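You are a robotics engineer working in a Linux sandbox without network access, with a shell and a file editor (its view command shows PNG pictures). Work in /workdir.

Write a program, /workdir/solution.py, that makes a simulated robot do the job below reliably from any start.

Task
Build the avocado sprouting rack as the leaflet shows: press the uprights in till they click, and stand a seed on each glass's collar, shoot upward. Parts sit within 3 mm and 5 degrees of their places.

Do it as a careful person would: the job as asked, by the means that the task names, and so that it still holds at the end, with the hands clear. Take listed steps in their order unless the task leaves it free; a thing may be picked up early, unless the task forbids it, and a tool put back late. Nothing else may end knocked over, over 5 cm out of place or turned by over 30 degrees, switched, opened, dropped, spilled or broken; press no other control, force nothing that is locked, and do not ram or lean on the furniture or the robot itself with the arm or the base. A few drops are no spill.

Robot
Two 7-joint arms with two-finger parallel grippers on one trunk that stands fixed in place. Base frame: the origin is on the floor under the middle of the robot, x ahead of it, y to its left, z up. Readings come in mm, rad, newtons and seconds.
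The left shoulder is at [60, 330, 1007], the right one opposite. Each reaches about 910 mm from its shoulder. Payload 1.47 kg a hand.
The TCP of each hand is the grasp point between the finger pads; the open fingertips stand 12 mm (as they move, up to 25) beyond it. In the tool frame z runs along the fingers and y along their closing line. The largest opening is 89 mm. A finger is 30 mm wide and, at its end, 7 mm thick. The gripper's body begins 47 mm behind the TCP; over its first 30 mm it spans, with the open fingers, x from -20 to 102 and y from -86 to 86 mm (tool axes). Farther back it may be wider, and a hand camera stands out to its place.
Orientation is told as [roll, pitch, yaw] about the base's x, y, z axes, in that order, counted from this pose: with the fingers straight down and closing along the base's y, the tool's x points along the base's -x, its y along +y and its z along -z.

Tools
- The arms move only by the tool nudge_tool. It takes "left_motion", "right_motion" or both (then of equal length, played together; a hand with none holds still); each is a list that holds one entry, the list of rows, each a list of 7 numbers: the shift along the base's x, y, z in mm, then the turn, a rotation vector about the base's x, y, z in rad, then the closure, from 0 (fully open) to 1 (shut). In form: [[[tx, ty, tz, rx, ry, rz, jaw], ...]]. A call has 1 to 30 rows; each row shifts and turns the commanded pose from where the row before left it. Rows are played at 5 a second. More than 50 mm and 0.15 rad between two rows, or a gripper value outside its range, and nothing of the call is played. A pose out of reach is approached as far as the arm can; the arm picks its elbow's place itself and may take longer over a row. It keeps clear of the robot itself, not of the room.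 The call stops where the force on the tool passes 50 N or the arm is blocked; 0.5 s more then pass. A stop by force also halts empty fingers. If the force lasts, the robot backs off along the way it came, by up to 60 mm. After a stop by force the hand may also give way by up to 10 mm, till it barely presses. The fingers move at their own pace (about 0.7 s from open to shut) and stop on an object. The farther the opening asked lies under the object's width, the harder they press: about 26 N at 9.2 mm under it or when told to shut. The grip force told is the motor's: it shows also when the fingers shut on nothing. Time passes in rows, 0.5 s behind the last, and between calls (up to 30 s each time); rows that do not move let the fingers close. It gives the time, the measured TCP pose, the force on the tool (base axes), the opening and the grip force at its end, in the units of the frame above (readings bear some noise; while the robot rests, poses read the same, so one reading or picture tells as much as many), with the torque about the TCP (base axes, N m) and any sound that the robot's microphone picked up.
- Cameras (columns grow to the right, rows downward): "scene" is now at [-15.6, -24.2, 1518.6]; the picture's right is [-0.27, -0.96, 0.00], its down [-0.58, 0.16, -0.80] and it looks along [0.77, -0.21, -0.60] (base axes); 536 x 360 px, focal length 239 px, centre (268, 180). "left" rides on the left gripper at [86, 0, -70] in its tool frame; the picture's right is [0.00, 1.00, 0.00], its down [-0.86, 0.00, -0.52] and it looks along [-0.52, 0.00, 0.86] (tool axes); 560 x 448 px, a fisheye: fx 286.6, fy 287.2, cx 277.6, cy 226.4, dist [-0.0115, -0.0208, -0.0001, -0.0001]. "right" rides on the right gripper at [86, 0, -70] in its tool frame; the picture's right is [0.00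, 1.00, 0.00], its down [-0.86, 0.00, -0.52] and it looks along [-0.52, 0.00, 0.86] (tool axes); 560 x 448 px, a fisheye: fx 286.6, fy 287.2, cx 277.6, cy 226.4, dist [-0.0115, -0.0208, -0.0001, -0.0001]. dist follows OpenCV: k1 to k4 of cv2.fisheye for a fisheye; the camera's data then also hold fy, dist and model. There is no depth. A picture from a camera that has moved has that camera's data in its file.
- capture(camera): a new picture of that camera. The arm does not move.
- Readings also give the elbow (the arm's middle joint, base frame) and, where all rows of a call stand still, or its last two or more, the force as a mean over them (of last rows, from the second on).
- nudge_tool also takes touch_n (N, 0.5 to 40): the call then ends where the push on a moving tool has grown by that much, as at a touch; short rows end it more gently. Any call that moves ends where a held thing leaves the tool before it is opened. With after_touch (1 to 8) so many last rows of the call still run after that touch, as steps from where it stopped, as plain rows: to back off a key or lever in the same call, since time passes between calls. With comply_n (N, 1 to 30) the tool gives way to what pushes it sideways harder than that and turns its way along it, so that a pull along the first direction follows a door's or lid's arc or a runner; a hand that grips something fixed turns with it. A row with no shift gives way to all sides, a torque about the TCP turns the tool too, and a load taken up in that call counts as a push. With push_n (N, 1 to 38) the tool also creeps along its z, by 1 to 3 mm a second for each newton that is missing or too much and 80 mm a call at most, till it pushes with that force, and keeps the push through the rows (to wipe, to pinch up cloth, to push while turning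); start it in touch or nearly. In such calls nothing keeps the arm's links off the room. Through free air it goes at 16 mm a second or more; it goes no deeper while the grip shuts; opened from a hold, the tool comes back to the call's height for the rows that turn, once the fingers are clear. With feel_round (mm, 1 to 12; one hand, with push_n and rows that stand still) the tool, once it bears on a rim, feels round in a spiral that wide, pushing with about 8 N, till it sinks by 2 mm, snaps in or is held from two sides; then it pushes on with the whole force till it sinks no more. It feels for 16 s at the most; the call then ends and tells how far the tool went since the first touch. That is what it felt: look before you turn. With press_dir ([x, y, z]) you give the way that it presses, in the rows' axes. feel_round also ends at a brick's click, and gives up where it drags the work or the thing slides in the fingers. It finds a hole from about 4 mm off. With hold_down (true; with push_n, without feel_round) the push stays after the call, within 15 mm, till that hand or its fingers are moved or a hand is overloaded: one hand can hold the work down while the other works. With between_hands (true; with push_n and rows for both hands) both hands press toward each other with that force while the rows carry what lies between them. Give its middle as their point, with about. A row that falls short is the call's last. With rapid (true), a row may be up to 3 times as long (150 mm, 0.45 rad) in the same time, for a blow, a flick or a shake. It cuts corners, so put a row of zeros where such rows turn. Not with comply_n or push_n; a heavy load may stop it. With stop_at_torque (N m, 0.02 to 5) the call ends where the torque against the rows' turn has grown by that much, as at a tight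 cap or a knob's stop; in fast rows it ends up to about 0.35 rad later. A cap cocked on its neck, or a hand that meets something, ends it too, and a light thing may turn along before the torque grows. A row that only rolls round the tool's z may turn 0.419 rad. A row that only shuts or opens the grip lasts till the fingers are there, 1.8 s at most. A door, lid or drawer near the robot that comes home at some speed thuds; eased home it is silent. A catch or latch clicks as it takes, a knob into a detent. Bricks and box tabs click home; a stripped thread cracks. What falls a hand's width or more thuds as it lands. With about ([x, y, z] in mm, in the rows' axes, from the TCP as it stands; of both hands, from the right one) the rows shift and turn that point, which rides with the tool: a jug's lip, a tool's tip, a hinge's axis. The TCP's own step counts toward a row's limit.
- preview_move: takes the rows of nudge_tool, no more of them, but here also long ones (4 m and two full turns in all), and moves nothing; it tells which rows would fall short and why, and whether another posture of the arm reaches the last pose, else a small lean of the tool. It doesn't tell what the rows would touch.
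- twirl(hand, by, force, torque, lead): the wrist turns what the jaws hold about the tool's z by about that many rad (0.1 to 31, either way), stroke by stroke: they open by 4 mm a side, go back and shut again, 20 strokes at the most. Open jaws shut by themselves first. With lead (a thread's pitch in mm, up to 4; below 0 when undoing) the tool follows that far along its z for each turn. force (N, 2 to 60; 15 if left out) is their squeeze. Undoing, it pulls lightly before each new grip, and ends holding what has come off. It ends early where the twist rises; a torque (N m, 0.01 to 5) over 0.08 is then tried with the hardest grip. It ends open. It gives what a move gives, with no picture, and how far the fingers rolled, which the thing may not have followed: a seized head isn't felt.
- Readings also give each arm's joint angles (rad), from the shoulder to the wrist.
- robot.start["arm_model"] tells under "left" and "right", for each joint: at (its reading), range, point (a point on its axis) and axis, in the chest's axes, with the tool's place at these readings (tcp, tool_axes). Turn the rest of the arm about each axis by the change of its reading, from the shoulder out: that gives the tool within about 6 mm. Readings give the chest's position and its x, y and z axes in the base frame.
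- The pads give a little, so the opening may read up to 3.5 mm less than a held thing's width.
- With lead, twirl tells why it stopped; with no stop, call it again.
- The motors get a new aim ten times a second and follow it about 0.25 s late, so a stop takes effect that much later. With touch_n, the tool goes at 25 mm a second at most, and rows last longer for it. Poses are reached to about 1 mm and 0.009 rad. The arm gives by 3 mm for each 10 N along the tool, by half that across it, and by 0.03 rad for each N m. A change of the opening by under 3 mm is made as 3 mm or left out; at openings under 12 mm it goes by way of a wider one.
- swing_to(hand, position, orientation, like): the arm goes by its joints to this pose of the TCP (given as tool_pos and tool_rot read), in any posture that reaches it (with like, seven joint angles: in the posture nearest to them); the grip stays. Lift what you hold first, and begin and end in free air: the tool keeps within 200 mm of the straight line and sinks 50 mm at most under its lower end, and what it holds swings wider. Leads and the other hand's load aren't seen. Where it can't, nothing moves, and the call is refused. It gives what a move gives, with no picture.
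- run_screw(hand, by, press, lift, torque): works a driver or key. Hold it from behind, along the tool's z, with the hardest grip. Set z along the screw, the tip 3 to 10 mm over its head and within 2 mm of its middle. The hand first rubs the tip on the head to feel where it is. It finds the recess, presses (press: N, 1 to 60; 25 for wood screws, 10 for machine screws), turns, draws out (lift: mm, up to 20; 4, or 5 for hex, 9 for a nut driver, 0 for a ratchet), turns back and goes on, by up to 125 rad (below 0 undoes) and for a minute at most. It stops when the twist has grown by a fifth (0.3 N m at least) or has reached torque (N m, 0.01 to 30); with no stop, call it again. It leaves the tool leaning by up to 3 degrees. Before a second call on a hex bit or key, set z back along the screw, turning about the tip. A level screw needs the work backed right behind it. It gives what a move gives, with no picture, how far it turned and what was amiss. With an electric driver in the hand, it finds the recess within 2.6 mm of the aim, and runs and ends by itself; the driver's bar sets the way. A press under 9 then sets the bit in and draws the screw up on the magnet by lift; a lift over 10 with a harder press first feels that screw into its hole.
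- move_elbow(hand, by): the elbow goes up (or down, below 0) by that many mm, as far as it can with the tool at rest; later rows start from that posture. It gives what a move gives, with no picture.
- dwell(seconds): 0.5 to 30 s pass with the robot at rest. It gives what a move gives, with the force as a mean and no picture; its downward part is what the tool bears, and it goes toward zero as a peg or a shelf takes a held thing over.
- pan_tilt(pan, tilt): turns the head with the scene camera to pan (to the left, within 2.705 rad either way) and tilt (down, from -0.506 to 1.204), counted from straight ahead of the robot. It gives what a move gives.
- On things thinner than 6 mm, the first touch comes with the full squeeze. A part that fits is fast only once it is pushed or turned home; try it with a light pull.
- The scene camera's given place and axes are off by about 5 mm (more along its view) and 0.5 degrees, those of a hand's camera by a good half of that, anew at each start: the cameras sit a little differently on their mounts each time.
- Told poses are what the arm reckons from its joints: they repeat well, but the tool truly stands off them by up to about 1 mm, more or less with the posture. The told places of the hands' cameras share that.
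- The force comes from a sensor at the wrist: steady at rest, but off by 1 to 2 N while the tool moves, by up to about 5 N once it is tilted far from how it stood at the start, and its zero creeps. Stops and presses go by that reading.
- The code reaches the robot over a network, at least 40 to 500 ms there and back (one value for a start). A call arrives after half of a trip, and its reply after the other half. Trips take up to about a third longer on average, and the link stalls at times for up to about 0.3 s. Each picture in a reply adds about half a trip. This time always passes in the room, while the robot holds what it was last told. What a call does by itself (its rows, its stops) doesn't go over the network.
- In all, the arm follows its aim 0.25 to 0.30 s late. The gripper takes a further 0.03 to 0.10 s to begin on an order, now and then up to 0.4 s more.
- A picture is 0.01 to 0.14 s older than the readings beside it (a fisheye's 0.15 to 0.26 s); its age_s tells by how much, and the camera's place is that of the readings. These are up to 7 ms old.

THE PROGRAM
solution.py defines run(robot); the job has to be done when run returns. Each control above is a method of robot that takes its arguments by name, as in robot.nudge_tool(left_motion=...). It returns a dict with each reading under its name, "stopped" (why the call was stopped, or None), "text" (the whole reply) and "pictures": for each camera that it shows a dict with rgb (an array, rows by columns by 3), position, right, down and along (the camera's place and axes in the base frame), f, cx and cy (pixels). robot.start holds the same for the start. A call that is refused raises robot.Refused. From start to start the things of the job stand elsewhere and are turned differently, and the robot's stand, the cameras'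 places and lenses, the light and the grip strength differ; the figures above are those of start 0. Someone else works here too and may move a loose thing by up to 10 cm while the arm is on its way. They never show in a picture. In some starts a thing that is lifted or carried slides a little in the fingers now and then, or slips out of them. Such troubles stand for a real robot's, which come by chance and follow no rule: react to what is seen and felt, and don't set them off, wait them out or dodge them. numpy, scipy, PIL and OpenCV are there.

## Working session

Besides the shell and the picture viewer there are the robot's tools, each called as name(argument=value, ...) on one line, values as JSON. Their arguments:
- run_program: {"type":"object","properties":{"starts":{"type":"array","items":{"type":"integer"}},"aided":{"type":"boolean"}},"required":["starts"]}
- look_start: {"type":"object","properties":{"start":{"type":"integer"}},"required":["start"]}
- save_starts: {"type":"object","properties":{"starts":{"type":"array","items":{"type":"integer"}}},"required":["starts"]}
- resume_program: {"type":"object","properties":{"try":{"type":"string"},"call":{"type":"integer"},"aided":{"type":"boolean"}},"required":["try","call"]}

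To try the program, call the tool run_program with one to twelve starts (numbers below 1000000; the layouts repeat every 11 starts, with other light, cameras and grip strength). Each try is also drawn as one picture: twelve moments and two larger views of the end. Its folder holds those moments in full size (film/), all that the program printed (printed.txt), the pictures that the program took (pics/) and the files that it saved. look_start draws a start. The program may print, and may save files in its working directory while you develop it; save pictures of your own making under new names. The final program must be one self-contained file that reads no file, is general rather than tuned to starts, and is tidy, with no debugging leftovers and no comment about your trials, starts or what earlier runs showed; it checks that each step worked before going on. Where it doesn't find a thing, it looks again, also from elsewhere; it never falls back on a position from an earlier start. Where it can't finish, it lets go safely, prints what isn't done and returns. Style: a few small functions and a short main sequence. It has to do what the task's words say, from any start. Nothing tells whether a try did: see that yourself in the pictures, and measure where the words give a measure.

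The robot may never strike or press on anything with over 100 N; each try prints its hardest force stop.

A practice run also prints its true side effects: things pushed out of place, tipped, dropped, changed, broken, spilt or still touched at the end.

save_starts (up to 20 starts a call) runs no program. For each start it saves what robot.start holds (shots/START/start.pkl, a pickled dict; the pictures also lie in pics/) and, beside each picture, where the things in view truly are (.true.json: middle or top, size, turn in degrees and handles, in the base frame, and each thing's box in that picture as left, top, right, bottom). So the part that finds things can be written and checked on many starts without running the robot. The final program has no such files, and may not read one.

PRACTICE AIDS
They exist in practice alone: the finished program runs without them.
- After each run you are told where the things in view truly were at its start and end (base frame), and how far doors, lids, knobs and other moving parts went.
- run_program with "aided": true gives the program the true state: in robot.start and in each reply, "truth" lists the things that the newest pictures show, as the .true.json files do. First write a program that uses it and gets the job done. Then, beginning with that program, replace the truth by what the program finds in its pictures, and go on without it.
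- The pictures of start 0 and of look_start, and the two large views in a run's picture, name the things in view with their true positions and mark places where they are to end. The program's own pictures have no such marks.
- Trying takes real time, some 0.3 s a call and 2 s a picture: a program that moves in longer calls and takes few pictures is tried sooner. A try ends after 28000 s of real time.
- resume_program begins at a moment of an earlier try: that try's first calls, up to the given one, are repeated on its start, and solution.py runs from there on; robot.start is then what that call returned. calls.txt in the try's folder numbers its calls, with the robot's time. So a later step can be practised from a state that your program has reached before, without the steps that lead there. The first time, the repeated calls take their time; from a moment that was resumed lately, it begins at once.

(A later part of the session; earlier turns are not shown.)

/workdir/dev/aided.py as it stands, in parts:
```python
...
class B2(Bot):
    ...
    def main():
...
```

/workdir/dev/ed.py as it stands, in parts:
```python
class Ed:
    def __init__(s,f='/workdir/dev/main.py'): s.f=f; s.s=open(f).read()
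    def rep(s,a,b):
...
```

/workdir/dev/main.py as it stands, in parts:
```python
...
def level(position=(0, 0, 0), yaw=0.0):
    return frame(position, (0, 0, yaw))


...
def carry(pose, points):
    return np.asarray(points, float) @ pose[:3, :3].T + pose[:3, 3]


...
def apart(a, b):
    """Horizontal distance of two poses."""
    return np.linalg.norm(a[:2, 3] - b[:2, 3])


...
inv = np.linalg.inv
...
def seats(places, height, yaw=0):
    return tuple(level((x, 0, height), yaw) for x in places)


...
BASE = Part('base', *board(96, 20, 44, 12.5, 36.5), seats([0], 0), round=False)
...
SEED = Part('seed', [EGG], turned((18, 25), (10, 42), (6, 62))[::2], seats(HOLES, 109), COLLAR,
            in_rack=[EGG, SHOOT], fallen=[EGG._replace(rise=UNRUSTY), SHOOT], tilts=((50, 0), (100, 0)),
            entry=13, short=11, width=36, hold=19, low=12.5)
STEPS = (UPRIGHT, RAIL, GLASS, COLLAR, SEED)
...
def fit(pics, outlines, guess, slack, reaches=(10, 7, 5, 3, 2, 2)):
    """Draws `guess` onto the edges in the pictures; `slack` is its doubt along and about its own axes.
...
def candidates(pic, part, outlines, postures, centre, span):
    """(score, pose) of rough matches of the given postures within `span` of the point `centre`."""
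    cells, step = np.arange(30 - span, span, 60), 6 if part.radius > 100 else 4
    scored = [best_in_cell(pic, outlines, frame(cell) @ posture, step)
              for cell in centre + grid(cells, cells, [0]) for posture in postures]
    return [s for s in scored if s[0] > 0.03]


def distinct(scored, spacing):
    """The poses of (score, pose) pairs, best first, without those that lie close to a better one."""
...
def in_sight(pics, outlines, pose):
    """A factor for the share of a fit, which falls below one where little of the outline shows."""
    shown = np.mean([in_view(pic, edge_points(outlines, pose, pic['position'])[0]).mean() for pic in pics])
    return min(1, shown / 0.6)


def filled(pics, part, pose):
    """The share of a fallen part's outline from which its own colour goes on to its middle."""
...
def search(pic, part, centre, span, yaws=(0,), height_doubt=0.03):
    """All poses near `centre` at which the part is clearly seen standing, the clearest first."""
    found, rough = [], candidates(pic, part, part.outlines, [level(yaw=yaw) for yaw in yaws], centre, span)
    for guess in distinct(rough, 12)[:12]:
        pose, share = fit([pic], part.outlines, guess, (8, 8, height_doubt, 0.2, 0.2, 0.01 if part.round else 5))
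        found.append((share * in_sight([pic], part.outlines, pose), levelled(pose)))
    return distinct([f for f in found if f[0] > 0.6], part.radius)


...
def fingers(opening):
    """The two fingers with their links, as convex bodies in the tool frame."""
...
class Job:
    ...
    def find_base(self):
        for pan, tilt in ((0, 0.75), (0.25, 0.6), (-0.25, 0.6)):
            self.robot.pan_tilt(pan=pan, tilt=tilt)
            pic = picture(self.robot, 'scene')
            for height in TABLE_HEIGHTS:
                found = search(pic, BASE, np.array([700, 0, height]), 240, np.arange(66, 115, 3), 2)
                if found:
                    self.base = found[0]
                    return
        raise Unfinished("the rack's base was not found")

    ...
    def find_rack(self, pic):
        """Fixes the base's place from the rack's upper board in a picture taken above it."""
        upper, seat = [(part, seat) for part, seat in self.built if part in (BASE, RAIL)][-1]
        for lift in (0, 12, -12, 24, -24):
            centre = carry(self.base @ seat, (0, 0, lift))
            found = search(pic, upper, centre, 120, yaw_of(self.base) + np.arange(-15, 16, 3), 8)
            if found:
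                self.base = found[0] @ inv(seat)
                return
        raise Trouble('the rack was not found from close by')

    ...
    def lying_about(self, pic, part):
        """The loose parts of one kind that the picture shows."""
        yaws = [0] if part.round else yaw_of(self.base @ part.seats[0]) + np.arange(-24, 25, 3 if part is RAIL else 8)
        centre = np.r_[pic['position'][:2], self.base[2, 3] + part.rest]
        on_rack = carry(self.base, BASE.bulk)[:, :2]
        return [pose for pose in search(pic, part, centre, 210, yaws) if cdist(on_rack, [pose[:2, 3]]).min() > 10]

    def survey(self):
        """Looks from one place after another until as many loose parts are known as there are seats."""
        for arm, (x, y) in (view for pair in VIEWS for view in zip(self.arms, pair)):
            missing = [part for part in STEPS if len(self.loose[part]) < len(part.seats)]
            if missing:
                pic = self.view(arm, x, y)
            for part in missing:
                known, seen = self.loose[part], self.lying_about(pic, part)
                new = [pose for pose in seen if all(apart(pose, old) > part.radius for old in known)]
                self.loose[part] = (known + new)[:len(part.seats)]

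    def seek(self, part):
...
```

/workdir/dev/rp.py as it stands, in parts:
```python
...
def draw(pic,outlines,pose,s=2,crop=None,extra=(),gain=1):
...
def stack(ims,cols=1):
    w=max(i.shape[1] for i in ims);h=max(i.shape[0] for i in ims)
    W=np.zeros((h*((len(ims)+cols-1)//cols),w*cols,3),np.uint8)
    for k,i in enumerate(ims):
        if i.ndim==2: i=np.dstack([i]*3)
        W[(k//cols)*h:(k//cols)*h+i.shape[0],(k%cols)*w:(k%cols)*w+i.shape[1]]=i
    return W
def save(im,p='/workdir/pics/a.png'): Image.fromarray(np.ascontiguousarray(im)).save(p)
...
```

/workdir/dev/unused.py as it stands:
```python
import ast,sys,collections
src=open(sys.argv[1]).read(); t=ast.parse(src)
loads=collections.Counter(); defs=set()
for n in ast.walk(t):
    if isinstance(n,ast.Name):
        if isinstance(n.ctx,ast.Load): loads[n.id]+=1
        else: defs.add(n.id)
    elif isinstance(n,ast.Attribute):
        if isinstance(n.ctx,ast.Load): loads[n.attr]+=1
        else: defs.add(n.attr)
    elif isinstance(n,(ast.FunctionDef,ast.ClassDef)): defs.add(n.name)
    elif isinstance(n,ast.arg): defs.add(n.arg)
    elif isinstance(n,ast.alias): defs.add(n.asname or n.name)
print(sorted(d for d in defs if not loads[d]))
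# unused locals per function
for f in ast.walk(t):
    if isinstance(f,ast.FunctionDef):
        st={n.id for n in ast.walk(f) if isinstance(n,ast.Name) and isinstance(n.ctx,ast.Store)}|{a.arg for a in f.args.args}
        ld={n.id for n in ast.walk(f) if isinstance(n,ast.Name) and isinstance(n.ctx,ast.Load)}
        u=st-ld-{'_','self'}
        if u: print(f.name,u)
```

```bash
cd /workdir/dev && sed -n 1,40p rp.py; cat > sv.py <<'E'
"""Replays the two survey pictures of finished runs and lists what each shows, with shares."""
import sys, glob, json, numpy as np
from multiprocessing import Pool
from PIL import Image
import main as M
from main import *
np.set_printoptions(suppress=True,precision=1,linewidth=200)
def load(f):
    p=json.load(open(f[:-3]+'json'))
    return {**p,**{k:np.array(p[k],float) for k in ('position','right','down','along')},'rgb':np.asarray(Image.open(f).convert('RGB'),np.float32),'blockers':[]}
def withfingers(pic):
    # tool frame from the camera's nominal mounting
    R=np.c_[pic['right'],pic['down'],pic['along']]@np.linalg.inv(np.c_[[0,1,0],[-.857,0,-.515],[-.515,0,.857]])
    T=np.eye(4); T[:3,:3]=R; T[:3,3]=pic['position']-R@[86,0,-70]
    return {**pic,'blockers':[carry(T,b) for b in fingers(88.8)]}
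def one(d):
    fs=[f for f in sorted(glob.glob(d+'/pics/*.png')) if 'scene' not in f and '/000_' not in f]
    if len(fs)<4: return ''
    pics=[withfingers(load(f)) for f in fs[:4]]
    found=search(pics[1],BASE,np.r_[pics[1]['position'][:2],754],120,np.arange(75,106,3),8)
    if not found: return d+' no base'
    class J: pass
    j=J(); j.base=found[0]; out=[d.split('/')[-1]+' z %.0f'%j.base[2,3]]
    for pic in pics[2:]:
        row=[]
        for part in STEPS:
            for pose in Job.lying_about(j,pic,part):
                sh=fit([pic],part.outlines,pose,[0.01]*6,[2])[1]
                row.append('%s %s %.2f f%.2f'%(part.name[:2],(inv(j.base)@pose)[:2,3].round(),sh,filled([pic],part,pose)))
        out.append('   '+' | '.join(row))
    return '\n'.join(out)
if __name__=='__main__':
    ds=sorted(sum([glob.glob(f'/workdir/runs/{p}*') for p in sys.argv[1:]],[]))
    with Pool(4) as P:
        for s in P.imap(one,ds): print(s,flush=True)
E
nproc; time python3 sv.py 047
```

```text
import sys, glob, pickle, json, importlib
sys.path.insert(0,'/workdir/dev')
from main import *
import main as M
from PIL import Image
np.set_printoptions(suppress=True,linewidth=200,precision=1)
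NAMES = {'base': 'rack base', 'rail': 'rack rail', 'upright': 'rack upright', 'glass': 'sprouting glass', 'collar': 'seed collar', 'seed': 'sprouted seed'}
def picfiles(run):
    calls=[int(l.split()[0]) for l in open(f'{run}/calls.txt') if l.strip().endswith('capture')]
    files=sorted([f for f in glob.glob(f'{run}/pics/*.png') if '/000_' not in f], key=lambda f:int(f.split('/')[-1].split('_')[0]))
    return dict(zip(calls[-len(files):],files))
class Run:
    def __init__(s,run):
        s.run=glob.glob(f'/workdir/runs/{run}*')[0]; s.files=picfiles(s.run); s.fits=pickle.load(open(s.run+'/fits.pkl','rb'))
    def pic(s,p): return {**p,'rgb':np.array(Image.open(s.files[p['call']]).convert('RGB')).astype(np.float32)}
    def pics(s,i): return [s.pic(p) for p in s.fits[i]['pics']]
def desc(T): return f"{T[:3,3]} {Rotation.from_matrix(T[:3,:3]).as_rotvec(degrees=True)}"
def draw(pic,outlines,pose,s=2,crop=None,extra=(),gain=1):
    im=cv2.resize(np.clip(255*(pic['rgb']/255)**(1/gain),0,255).astype(np.uint8),None,fx=s,fy=s,interpolation=cv2.INTER_CUBIC)
    def dot(a,c): cv2.circle(im,tuple(np.round((a+0.5)*s-0.5).astype(int)),0 if s<3 else 1,c,-1)
    if outlines:
        pts,out,rise=edge_points(outlines,pose,pic['position']); sh=in_view(pic,pts)
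        off,peak,_=edge_offsets(pic,pts,out,rise,2)
        for a,v,o,p in zip(project(pic,pts),sh,off,peak):
            dot(a,(80,80,255) if not v else (0,255,0) if abs(o)<1 and p>0.035 else (255,0,0))
    for P in extra:
        for a in project(pic,P): dot(a,(255,255,0))
    if crop is not None: im=im[crop[1]*s:crop[3]*s,crop[0]*s:crop[2]*s]
    return im[::-1,::-1]
def stack(ims,cols=1):
    w=max(i.shape[1] for i in ims);h=max(i.shape[0] for i in ims)
    W=np.zeros((h*((len(ims)+cols-1)//cols),w*cols,3),np.uint8)
    for k,i in enumerate(ims):
        if i.ndim==2: i=np.dstack([i]*3)
        W[(k//cols)*h:(k//cols)*h+i.shape[0],(k%cols)*w:(k%cols)*w+i.shape[1]]=i
    return W
def save(im,p='/workdir/pics/a.png'): Image.fromarray(np.ascontiguousarray(im)).save(p)
def plane(c,T,o,u,v,ur,vr,s=4,grid=10,gain=1):
    U=np.arange(ur[0],ur[1],1/s); V=np.arange(vr[0],vr[1],1/s)
    P=carry(T,np.array(o,float)+U[None,:,None]*np.array(u,float)+V[:,None,None]*np.array(v,float))
2
047_start112 z 750
   up [316. 103.] 0.88 f1.00 | up [252. 103.] 0.79 f0.97 | gl [243.   5.] 0.92 f0.56 | gl [243. -75.] 0.89 f1.00 | gl [324.   5.] 0.89 f1.00 | gl [323. -75.] 0.85 f1.00
   co [-320.  109.] 0.97 f1.00 | co [-235.  110.] 0.99 f1.00 | co [-235.   28.] 1.00 f1.00 | co [-320.   28.] 1.00 f1.00 | se [-305.  -46.] 1.00 f1.00 | se [-235.  -46.] 1.00 f0.95 | se [-305. -114.] 1.00 f0.94 | se [-235. -114.] 1.00 f0.93
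047_start113 z 754
   up [312.  99.] 0.83 f0.97 | up [250. 100.] 0.84 f0.98 | gl [240.   4.] 0.89 f1.00 | gl [320.   4.] 0.87 f1.00 | gl [319. -75.] 0.89 f1.00 | gl [240. -75.] 0.78 f1.00
   co [-234.  110.] 0.95 f1.00 | co [-234.   28.] 0.93 f1.00 | co [-319.  110.] 0.93 f1.00 | co [-319.   28.] 0.90 f1.00 | se [-235.  -45.] 0.89 f0.93 | se [-304. -113.] 1.00 f0.92 | se [-234. -113.] 1.00 f0.82 | se [-304.  -45.] 0.97 f1.00
047_start114 z 751
   up [311. 105.] 0.98 f1.00 | up [246. 105.] 0.80 f0.98 | gl [238. -76.] 0.90 f1.00 | gl [319.   6.] 0.80 f1.00 | gl [319. -76.] 0.87 f1.00 | gl [238.   5.] 0.72 f0.66
   co [-235.  109.] 1.00 f1.00 | co [-235.   27.] 1.00 f1.00 | co [-320.   27.] 1.00 f1.00 | co [-320.  109.] 1.00 f1.00 | se [-305.  -47.] 1.00 f1.00 | se [-305. -115.] 1.00 f0.93 | se [-235. -115.] 1.00 f0.83 | se [-235.  -47.] 0.97 f0.91
047_start115 z 754
   up [311.  94.] 0.89 f0.97 | up [245.  94.] 0.79 f0.98 | gl [320. -87.] 0.93 f1.00 | gl [238. -88.] 0.91 f1.00 | gl [238.  -6.] 0.89 f0.67 | gl [320.  -5.] 0.90 f1.00
   co [-235.   28.] 1.00 f1.00 | co [-235.  110.] 1.00 f1.00 | co [-320.  110.] 1.00 f1.00 | co [-320.   28.] 1.00 f1.00 | se [-305.  -46.] 1.00 f1.00 | se [-235.  -46.] 1.00 f0.96 | se [-305. -114.] 1.00 f0.93 | se [-235. -114.] 1.00 f0.93
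047_start116 z 751
   up [311. 102.] 0.92 f0.99 | up [248. 102.] 0.86 f0.99 | gl [240. -74.] 0.91 f1.00 | gl [240.   5.] 0.90 f0.57 | gl [320.   6.] 0.90 f1.00 | gl [319. -73.] 0.83 f1.00
   co [-235.   27.] 1.00 f1.00 | co [-235.  109.] 1.00 f1.00 | co [-320.  109.] 0.97 f1.00 | co [-320.   27.] 0.96 f1.00 | se [-235.  -46.] 0.98 f0.95 | se [-305. -115.] 1.00 f0.93 | se [-235. -114.] 1.00 f0.83 | se [-305.  -47.] 0.98 f1.00
047_start117 z 755
   up [306. 101.] 0.97 f1.00 | up [242. 101.] 0.79 f0.99 | gl [234. -76.] 0.96 f1.00 | gl [314.   4.] 0.94 f1.00 | gl [234.   3.] 0.94 f0.69 | gl [314. -76.] 0.94 f1.00
   co [-235.   28.] 1.00 f1.00 | co [-320.  110.] 1.00 f1.00 | co [-320.   28.] 1.00 f1.00 | co [-235.  110.] 0.98 f1.00 | se [-305.  -46.] 1.00 f1.00 | se [-305. -114.] 1.00 f0.92 | se [-235. -114.] 1.00 f0.93 | se [-235.  -46.] 0.97 f0.93
047_start118 z 756
   up [242. 102.] 0.76 f0.99 | up [306. 103.] 0.73 f0.97 | gl [235.   4.] 0.83 f0.71 | gl [316. -75.] 0.87 f1.00 | gl [236. -77.] 0.91 f1.00 | gl [316.   5.] 0.84 f1.00
   co [-320.   26.] 0.92 f1.00 | co [-235.   26.] 0.89 f1.00 | co [-235.  108.] 0.89 f1.00 | co [-320.  108.] 0.81 f1.00 | se [-305.  -47.] 1.00 f0.99 | se [-235.  -47.] 1.00 f0.97 | se [-235. -115.] 1.00 f0.87 | se [-305. -115.] 0.99 f0.90
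047_start119 z 750
   up [314. 104.] 0.98 f0.99 | up [250. 104.] 0.84 f0.98 | gl [241. -74.] 0.95 f1.00 | gl [322. -74.] 0.97 f1.00 | gl [242.   6.] 0.90 f0.58 | gl [322.   6.] 0.88 f1.00
   co [-235.  110.] 1.00 f1.00 | co [-320.  110.] 0.98 f1.00 | co [-234.   28.] 0.98 f1.00 | co [-319.   28.] 0.95 f1.00 | se [-304.  -46.] 1.00 f1.00 | se [-234.  -46.] 1.00 f0.92 | se [-234. -114.] 1.00 f0.92 | se [-304. -114.] 1.00 f0.93
047_start120 z 759
   up [314.  96.] 0.75 f0.99 | up [253.  98.] 0.71 f0.96 | gl [244.   3.] 0.61 f0.59 | gl [324.   4.] 0.62 f1.00
   co [-320.   28.] 1.00 f1.00 | co [-235.   28.] 1.00 f1.00 | co [-320.  110.] 1.00 f1.00 | co [-235.  110.] 1.00 f1.00 | se [-305.  -46.] 1.00 f1.00 | se [-235.  -46.] 1.00 f0.94 | se [-305. -114.] 1.00 f0.93 | se [-235. -114.] 1.00 f0.83
047_start121 z 752
   up [313. 106.] 0.97 f1.00 | up [249. 106.] 0.86 f0.97 | gl [321. -73.] 0.97 f1.00 | gl [240. -73.] 0.96 f1.00 | gl [321.   8.] 0.94 f1.00 | gl [240.   8.] 0.87 f0.63
   co [-320.  109.] 1.00 f1.00 | co [-320.   27.] 0.96 f1.00 | co [-235.   27.] 0.97 f1.00 | co [-235.  109.] 0.96 f1.00 | se [-305.  -47.] 1.00 f1.00 | se [-235.  -46.] 0.98 f0.93 | se [-305. -115.] 1.00 f0.93 | se [-235. -115.] 1.00 f0.84
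047_start122 z 760
   up [305. 100.] 0.86 f1.00 | up [243.  99.] 0.78 f1.00 | gl [235. -74.] 0.70 f1.00 | gl [313. -74.] 0.67 f1.00 | gl [234.   5.] 0.70 f0.66 | gl [313.   5.] 0.66 f1.00
   co [-320.   28.] 1.00 f1.00 | co [-235.   28.] 1.00 f1.00 | co [-235.  110.] 1.00 f1.00 | co [-320.  110.] 0.99 f1.00 | se [-235.  -46.] 1.00 f0.95 | se [-305. -114.] 1.00 f0.93 | se [-235. -114.] 1.00 f0.84 | se [-305.  -46.] 1.00 f1.00
047_start123 z 756
   up [313.  96.] 0.93 f1.00 | up [248.  97.] 0.78 f1.00 | gl [240.  -2.] 0.94 f0.55 | gl [239. -81.] 0.94 f1.00 | gl [320. -82.] 0.93 f1.00 | gl [320.  -1.] 0.91 f1.00
   co [-235.   28.] 0.94 f1.00 | co [-320.  111.] 0.94 f1.00 | co [-320.   28.] 0.91 f1.00 | co [-235.  110.] 0.92 f1.00 | se [-235.  -45.] 0.98 f0.94 | se [-235. -113.] 1.00 f0.83 | se [-305. -114.] 0.99 f0.94 | se [-305.  -45.] 0.97 f1.00
real	1m4.350s
user	2m5.007s
sys	0m2.380s
```

```bash
cd /workdir/dev && cat > sv2.py <<'E'
from sv import *
from rp import draw, save, stack
d='/workdir/runs/047_start116/pics/'
B=level((695,-80,754),90)
p=load(d+'280_right.png'); R=np.c_[p['right'],p['down'],p['along']]@np.linalg.inv(np.c_[[0,1,0],[-.857,0,-.515],[-.515,0,.857]])
print('tcp in base frame',carry(inv(B),p['position']-R@[86,0,-70]))
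pic=withfingers(load(d+'020_left.png')); ims=[]
for z in (746,750,754,758,762):
    rough=candidates(pic,SEED,SEED.outlines,[level()],np.r_[pic['position'][:2],z],210); out=[]
    for g in distinct(rough,12)[:12]:
        pose,sh=fit([pic],SEED.outlines,g,(8,8,.03,.2,.2,.01)); s=sh*in_sight([pic],SEED.outlines,pose)
        if s>.4:
            out.append(((inv(B)@pose)[:2,3].round(),round(s,2),round(filled([pic],SEED,pose),2)))
            if s>.5 and len(ims)<2: ims.append(draw(pic,SEED.outlines,pose,2)[::-1,::-1])
    print(z,out)
if ims: save(stack(ims[:1]))
E
python3 sv2.py
```

```text
tcp in base frame [157.1  96.2  99.1]
746 [(array([160.,  30.]), np.float64(0.43), np.float64(0.5)), (array([159., -34.]), np.float64(0.43), np.float64(0.46))]
750 [(array([162.,  92.]), np.float64(0.52), np.float64(0.52))]
754 [(array([163.,  91.]), np.float64(0.51), np.float64(0.53)), (array([162., -33.]), np.float64(0.43), np.float64(0.48))]
758 [(array([164.,  90.]), np.float64(0.47), np.float64(0.53))]
762 [(array([166., 109.]), np.float64(0.4), np.float64(0.64))]
```

```bash
cd /workdir && cp dev/main.py dev/main_v9.py && python3 - <<'E'
p='dev/main.py'; s=open(p).read()
def rep(a,b):
    global s
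    assert s.count(a)==1,(s.count(a),a); s=s.replace(a,b)
rep('''    """All poses near `centre` at which the part is clearly seen standing, the clearest first."""''',
    '''    """(score, pose) of all matches near `centre` in which the part is clearly seen standing, the clearest first."""''')
rep('''    return distinct([f for f in found if f[0] > 0.6], part.radius)''',
    '''    return sorted((f for f in found if f[0] > 0.6), key=lambda f: -f[0])''')
rep('''                    self.base = found[0]
''','''                    self.base = found[0][1]
''')
rep('''                self.base = found[0] @ inv(seat)''','''                self.base = found[0][1] @ inv(seat)''')
rep('''        """The loose parts of one kind that the picture shows."""''','''        """(score, pose) of the loose parts of one kind that the picture shows."""''')
rep('''        return [pose for pose in search(pic, part, centre, 210, yaws) if cdist(on_rack, [pose[:2, 3]]).min() > 10]''',
    '''        return [f for f in search(pic, part, centre, 210, yaws) if cdist(on_rack, [f[1][:2, 3]]).min() > 10]''')
rep('''        """Looks from one place after another until as many loose parts are known as there are seats."""
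''','''        """Looks from one place after another until as many loose parts are known as there are seats."""
        sightings = {part: [] for part in STEPS}
''')
rep('''                known, seen = self.loose[part], self.lying_about(pic, part)
                new = [pose for pose in seen if all(apart(pose, old) > part.radius for old in known)]
                self.loose[part] = (known + new)[:len(part.seats)]
''','''                sightings[part] += self.lying_about(pic, part)
                self.loose[part] = distinct(sightings[part], part.radius)[:len(part.seats)]
''')
open(p,'w').write(s)
E
grep -n 'search(\|lying_about' dev/main.py; awk 'length>120{print FNR}' dev/main.py; python3 dev/unused.py dev/main.py; diff dev/main_v9.py dev/main.py | grep -c '^[<>]'; cp dev/main.py solution.py; python3 -c "import solution" && echo ok; rm -rf __pycache__
```

```text
367:def search(pic, part, centre, span, yaws=(0,), height_doubt=0.03):
681:                found = search(pic, BASE, np.array([700, 0, height]), 240, np.arange(66, 115, 3), 2)
699:            found = search(pic, upper, centre, 120, yaw_of(self.base) + np.arange(-15, 16, 3), 8)
719:    def lying_about(self, pic, part):
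724:        return [f for f in search(pic, part, centre, 210, yaws) if cdist(on_rack, [f[1][:2, 3]]).min() > 10]
734:                sightings[part] += self.lying_about(pic, part)
['_', '__init__', '__post_init__']
18
ok
```

run_program(starts=[116])

```text
start 116: the program ran to its end; ended at 665 s after 284 calls; force stops 0; side effects: none; picture: runs/048_start116/film.png
truly, at the start (base frame, mm): rack base middle [695.0, -80.0, 764.0], turned -90.0 degrees; sprouting glass middle [692.0, 160.0, 806.0], turned -90.0 degrees; sprouting glass middle [692.0, 240.0, 806.0], turned -90.0 degrees; sprouting glass middle [772.0, 160.0, 806.0], turned -90.0 degrees; sprouting glass middle [772.0, 240.0, 806.0], turned -90.0 degrees; rack rail middle [585.0, -79.0, 760.0], turned -90.0 degrees; seed collar middle [583.0, -314.0, 763.0], turned -90.0 degrees; sprouted seed middle [739.0, -315.0, 785.0], turned -90.0 degrees; seed collar middle [582.0, -399.0, 763.0], turned -90.0 degrees; sprouted seed middle [738.0, -385.0, 785.0], turned -40.0 degrees; seed collar middle [665.0, -314.0, 763.0], turned -90.0 degrees; sprouted seed middle [807.0, -316.0, 785.0], turned 10.0 degrees; seed collar middle [664.0, -399.0, 763.0], turned -90.0 degrees; sprouted seed middle [806.0, -386.0, 785.0], turned 60.0 degrees; rack upright middle [595.0, 233.0, 800.0], turned -90.0 degrees; rack upright middle [595.0, 169.0, 800.0], turned -90.0 degrees
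truly, at the end (base frame, mm): rack base middle [694.0, -80.0, 764.0], turned -90.0 degrees; sprouting glass middle [694.0, 25.0, 813.0], turned -121.0 degrees; sprouting glass middle [694.0, -186.0, 813.0], turned -121.0 degrees; sprouting glass middle [695.0, -46.0, 813.0], turned -111.0 degrees; sprouting glass middle [694.0, -116.0, 813.0], turned -122.0 degrees; rack rail middle [694.0, -80.0, 830.0], turned -90.0 degrees; seed collar middle [695.0, 25.0, 867.0], turned -66.0 degrees; sprouted seed middle [693.0, -114.0, 894.0], turned -50.0 degrees; seed collar middle [694.0, -47.0, 867.0], turned -41.0 degrees; sprouted seed middle [694.0, -45.0, 894.0], turned -31.0 degrees; seed collar middle [693.0, -185.0, 867.0], turned 179.0 degrees; sprouted seed middle [696.0, 25.0, 894.0], turned 4.0 degrees; seed collar middle [693.0, -116.0, 867.0], turned -141.0 degrees; sprouted seed middle [693.0, -184.0, 894.0], turned 69.0 degrees; rack upright middle [696.0, 70.0, 803.0], turned -91.0 degrees; rack upright middle [693.0, -230.0, 803.0], turned -90.0 degrees
Trying again: the left arm was stopped in row 5 (left hand): the held thing left the tool; the commanded pose is now the measured one.
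The rack is built.
```

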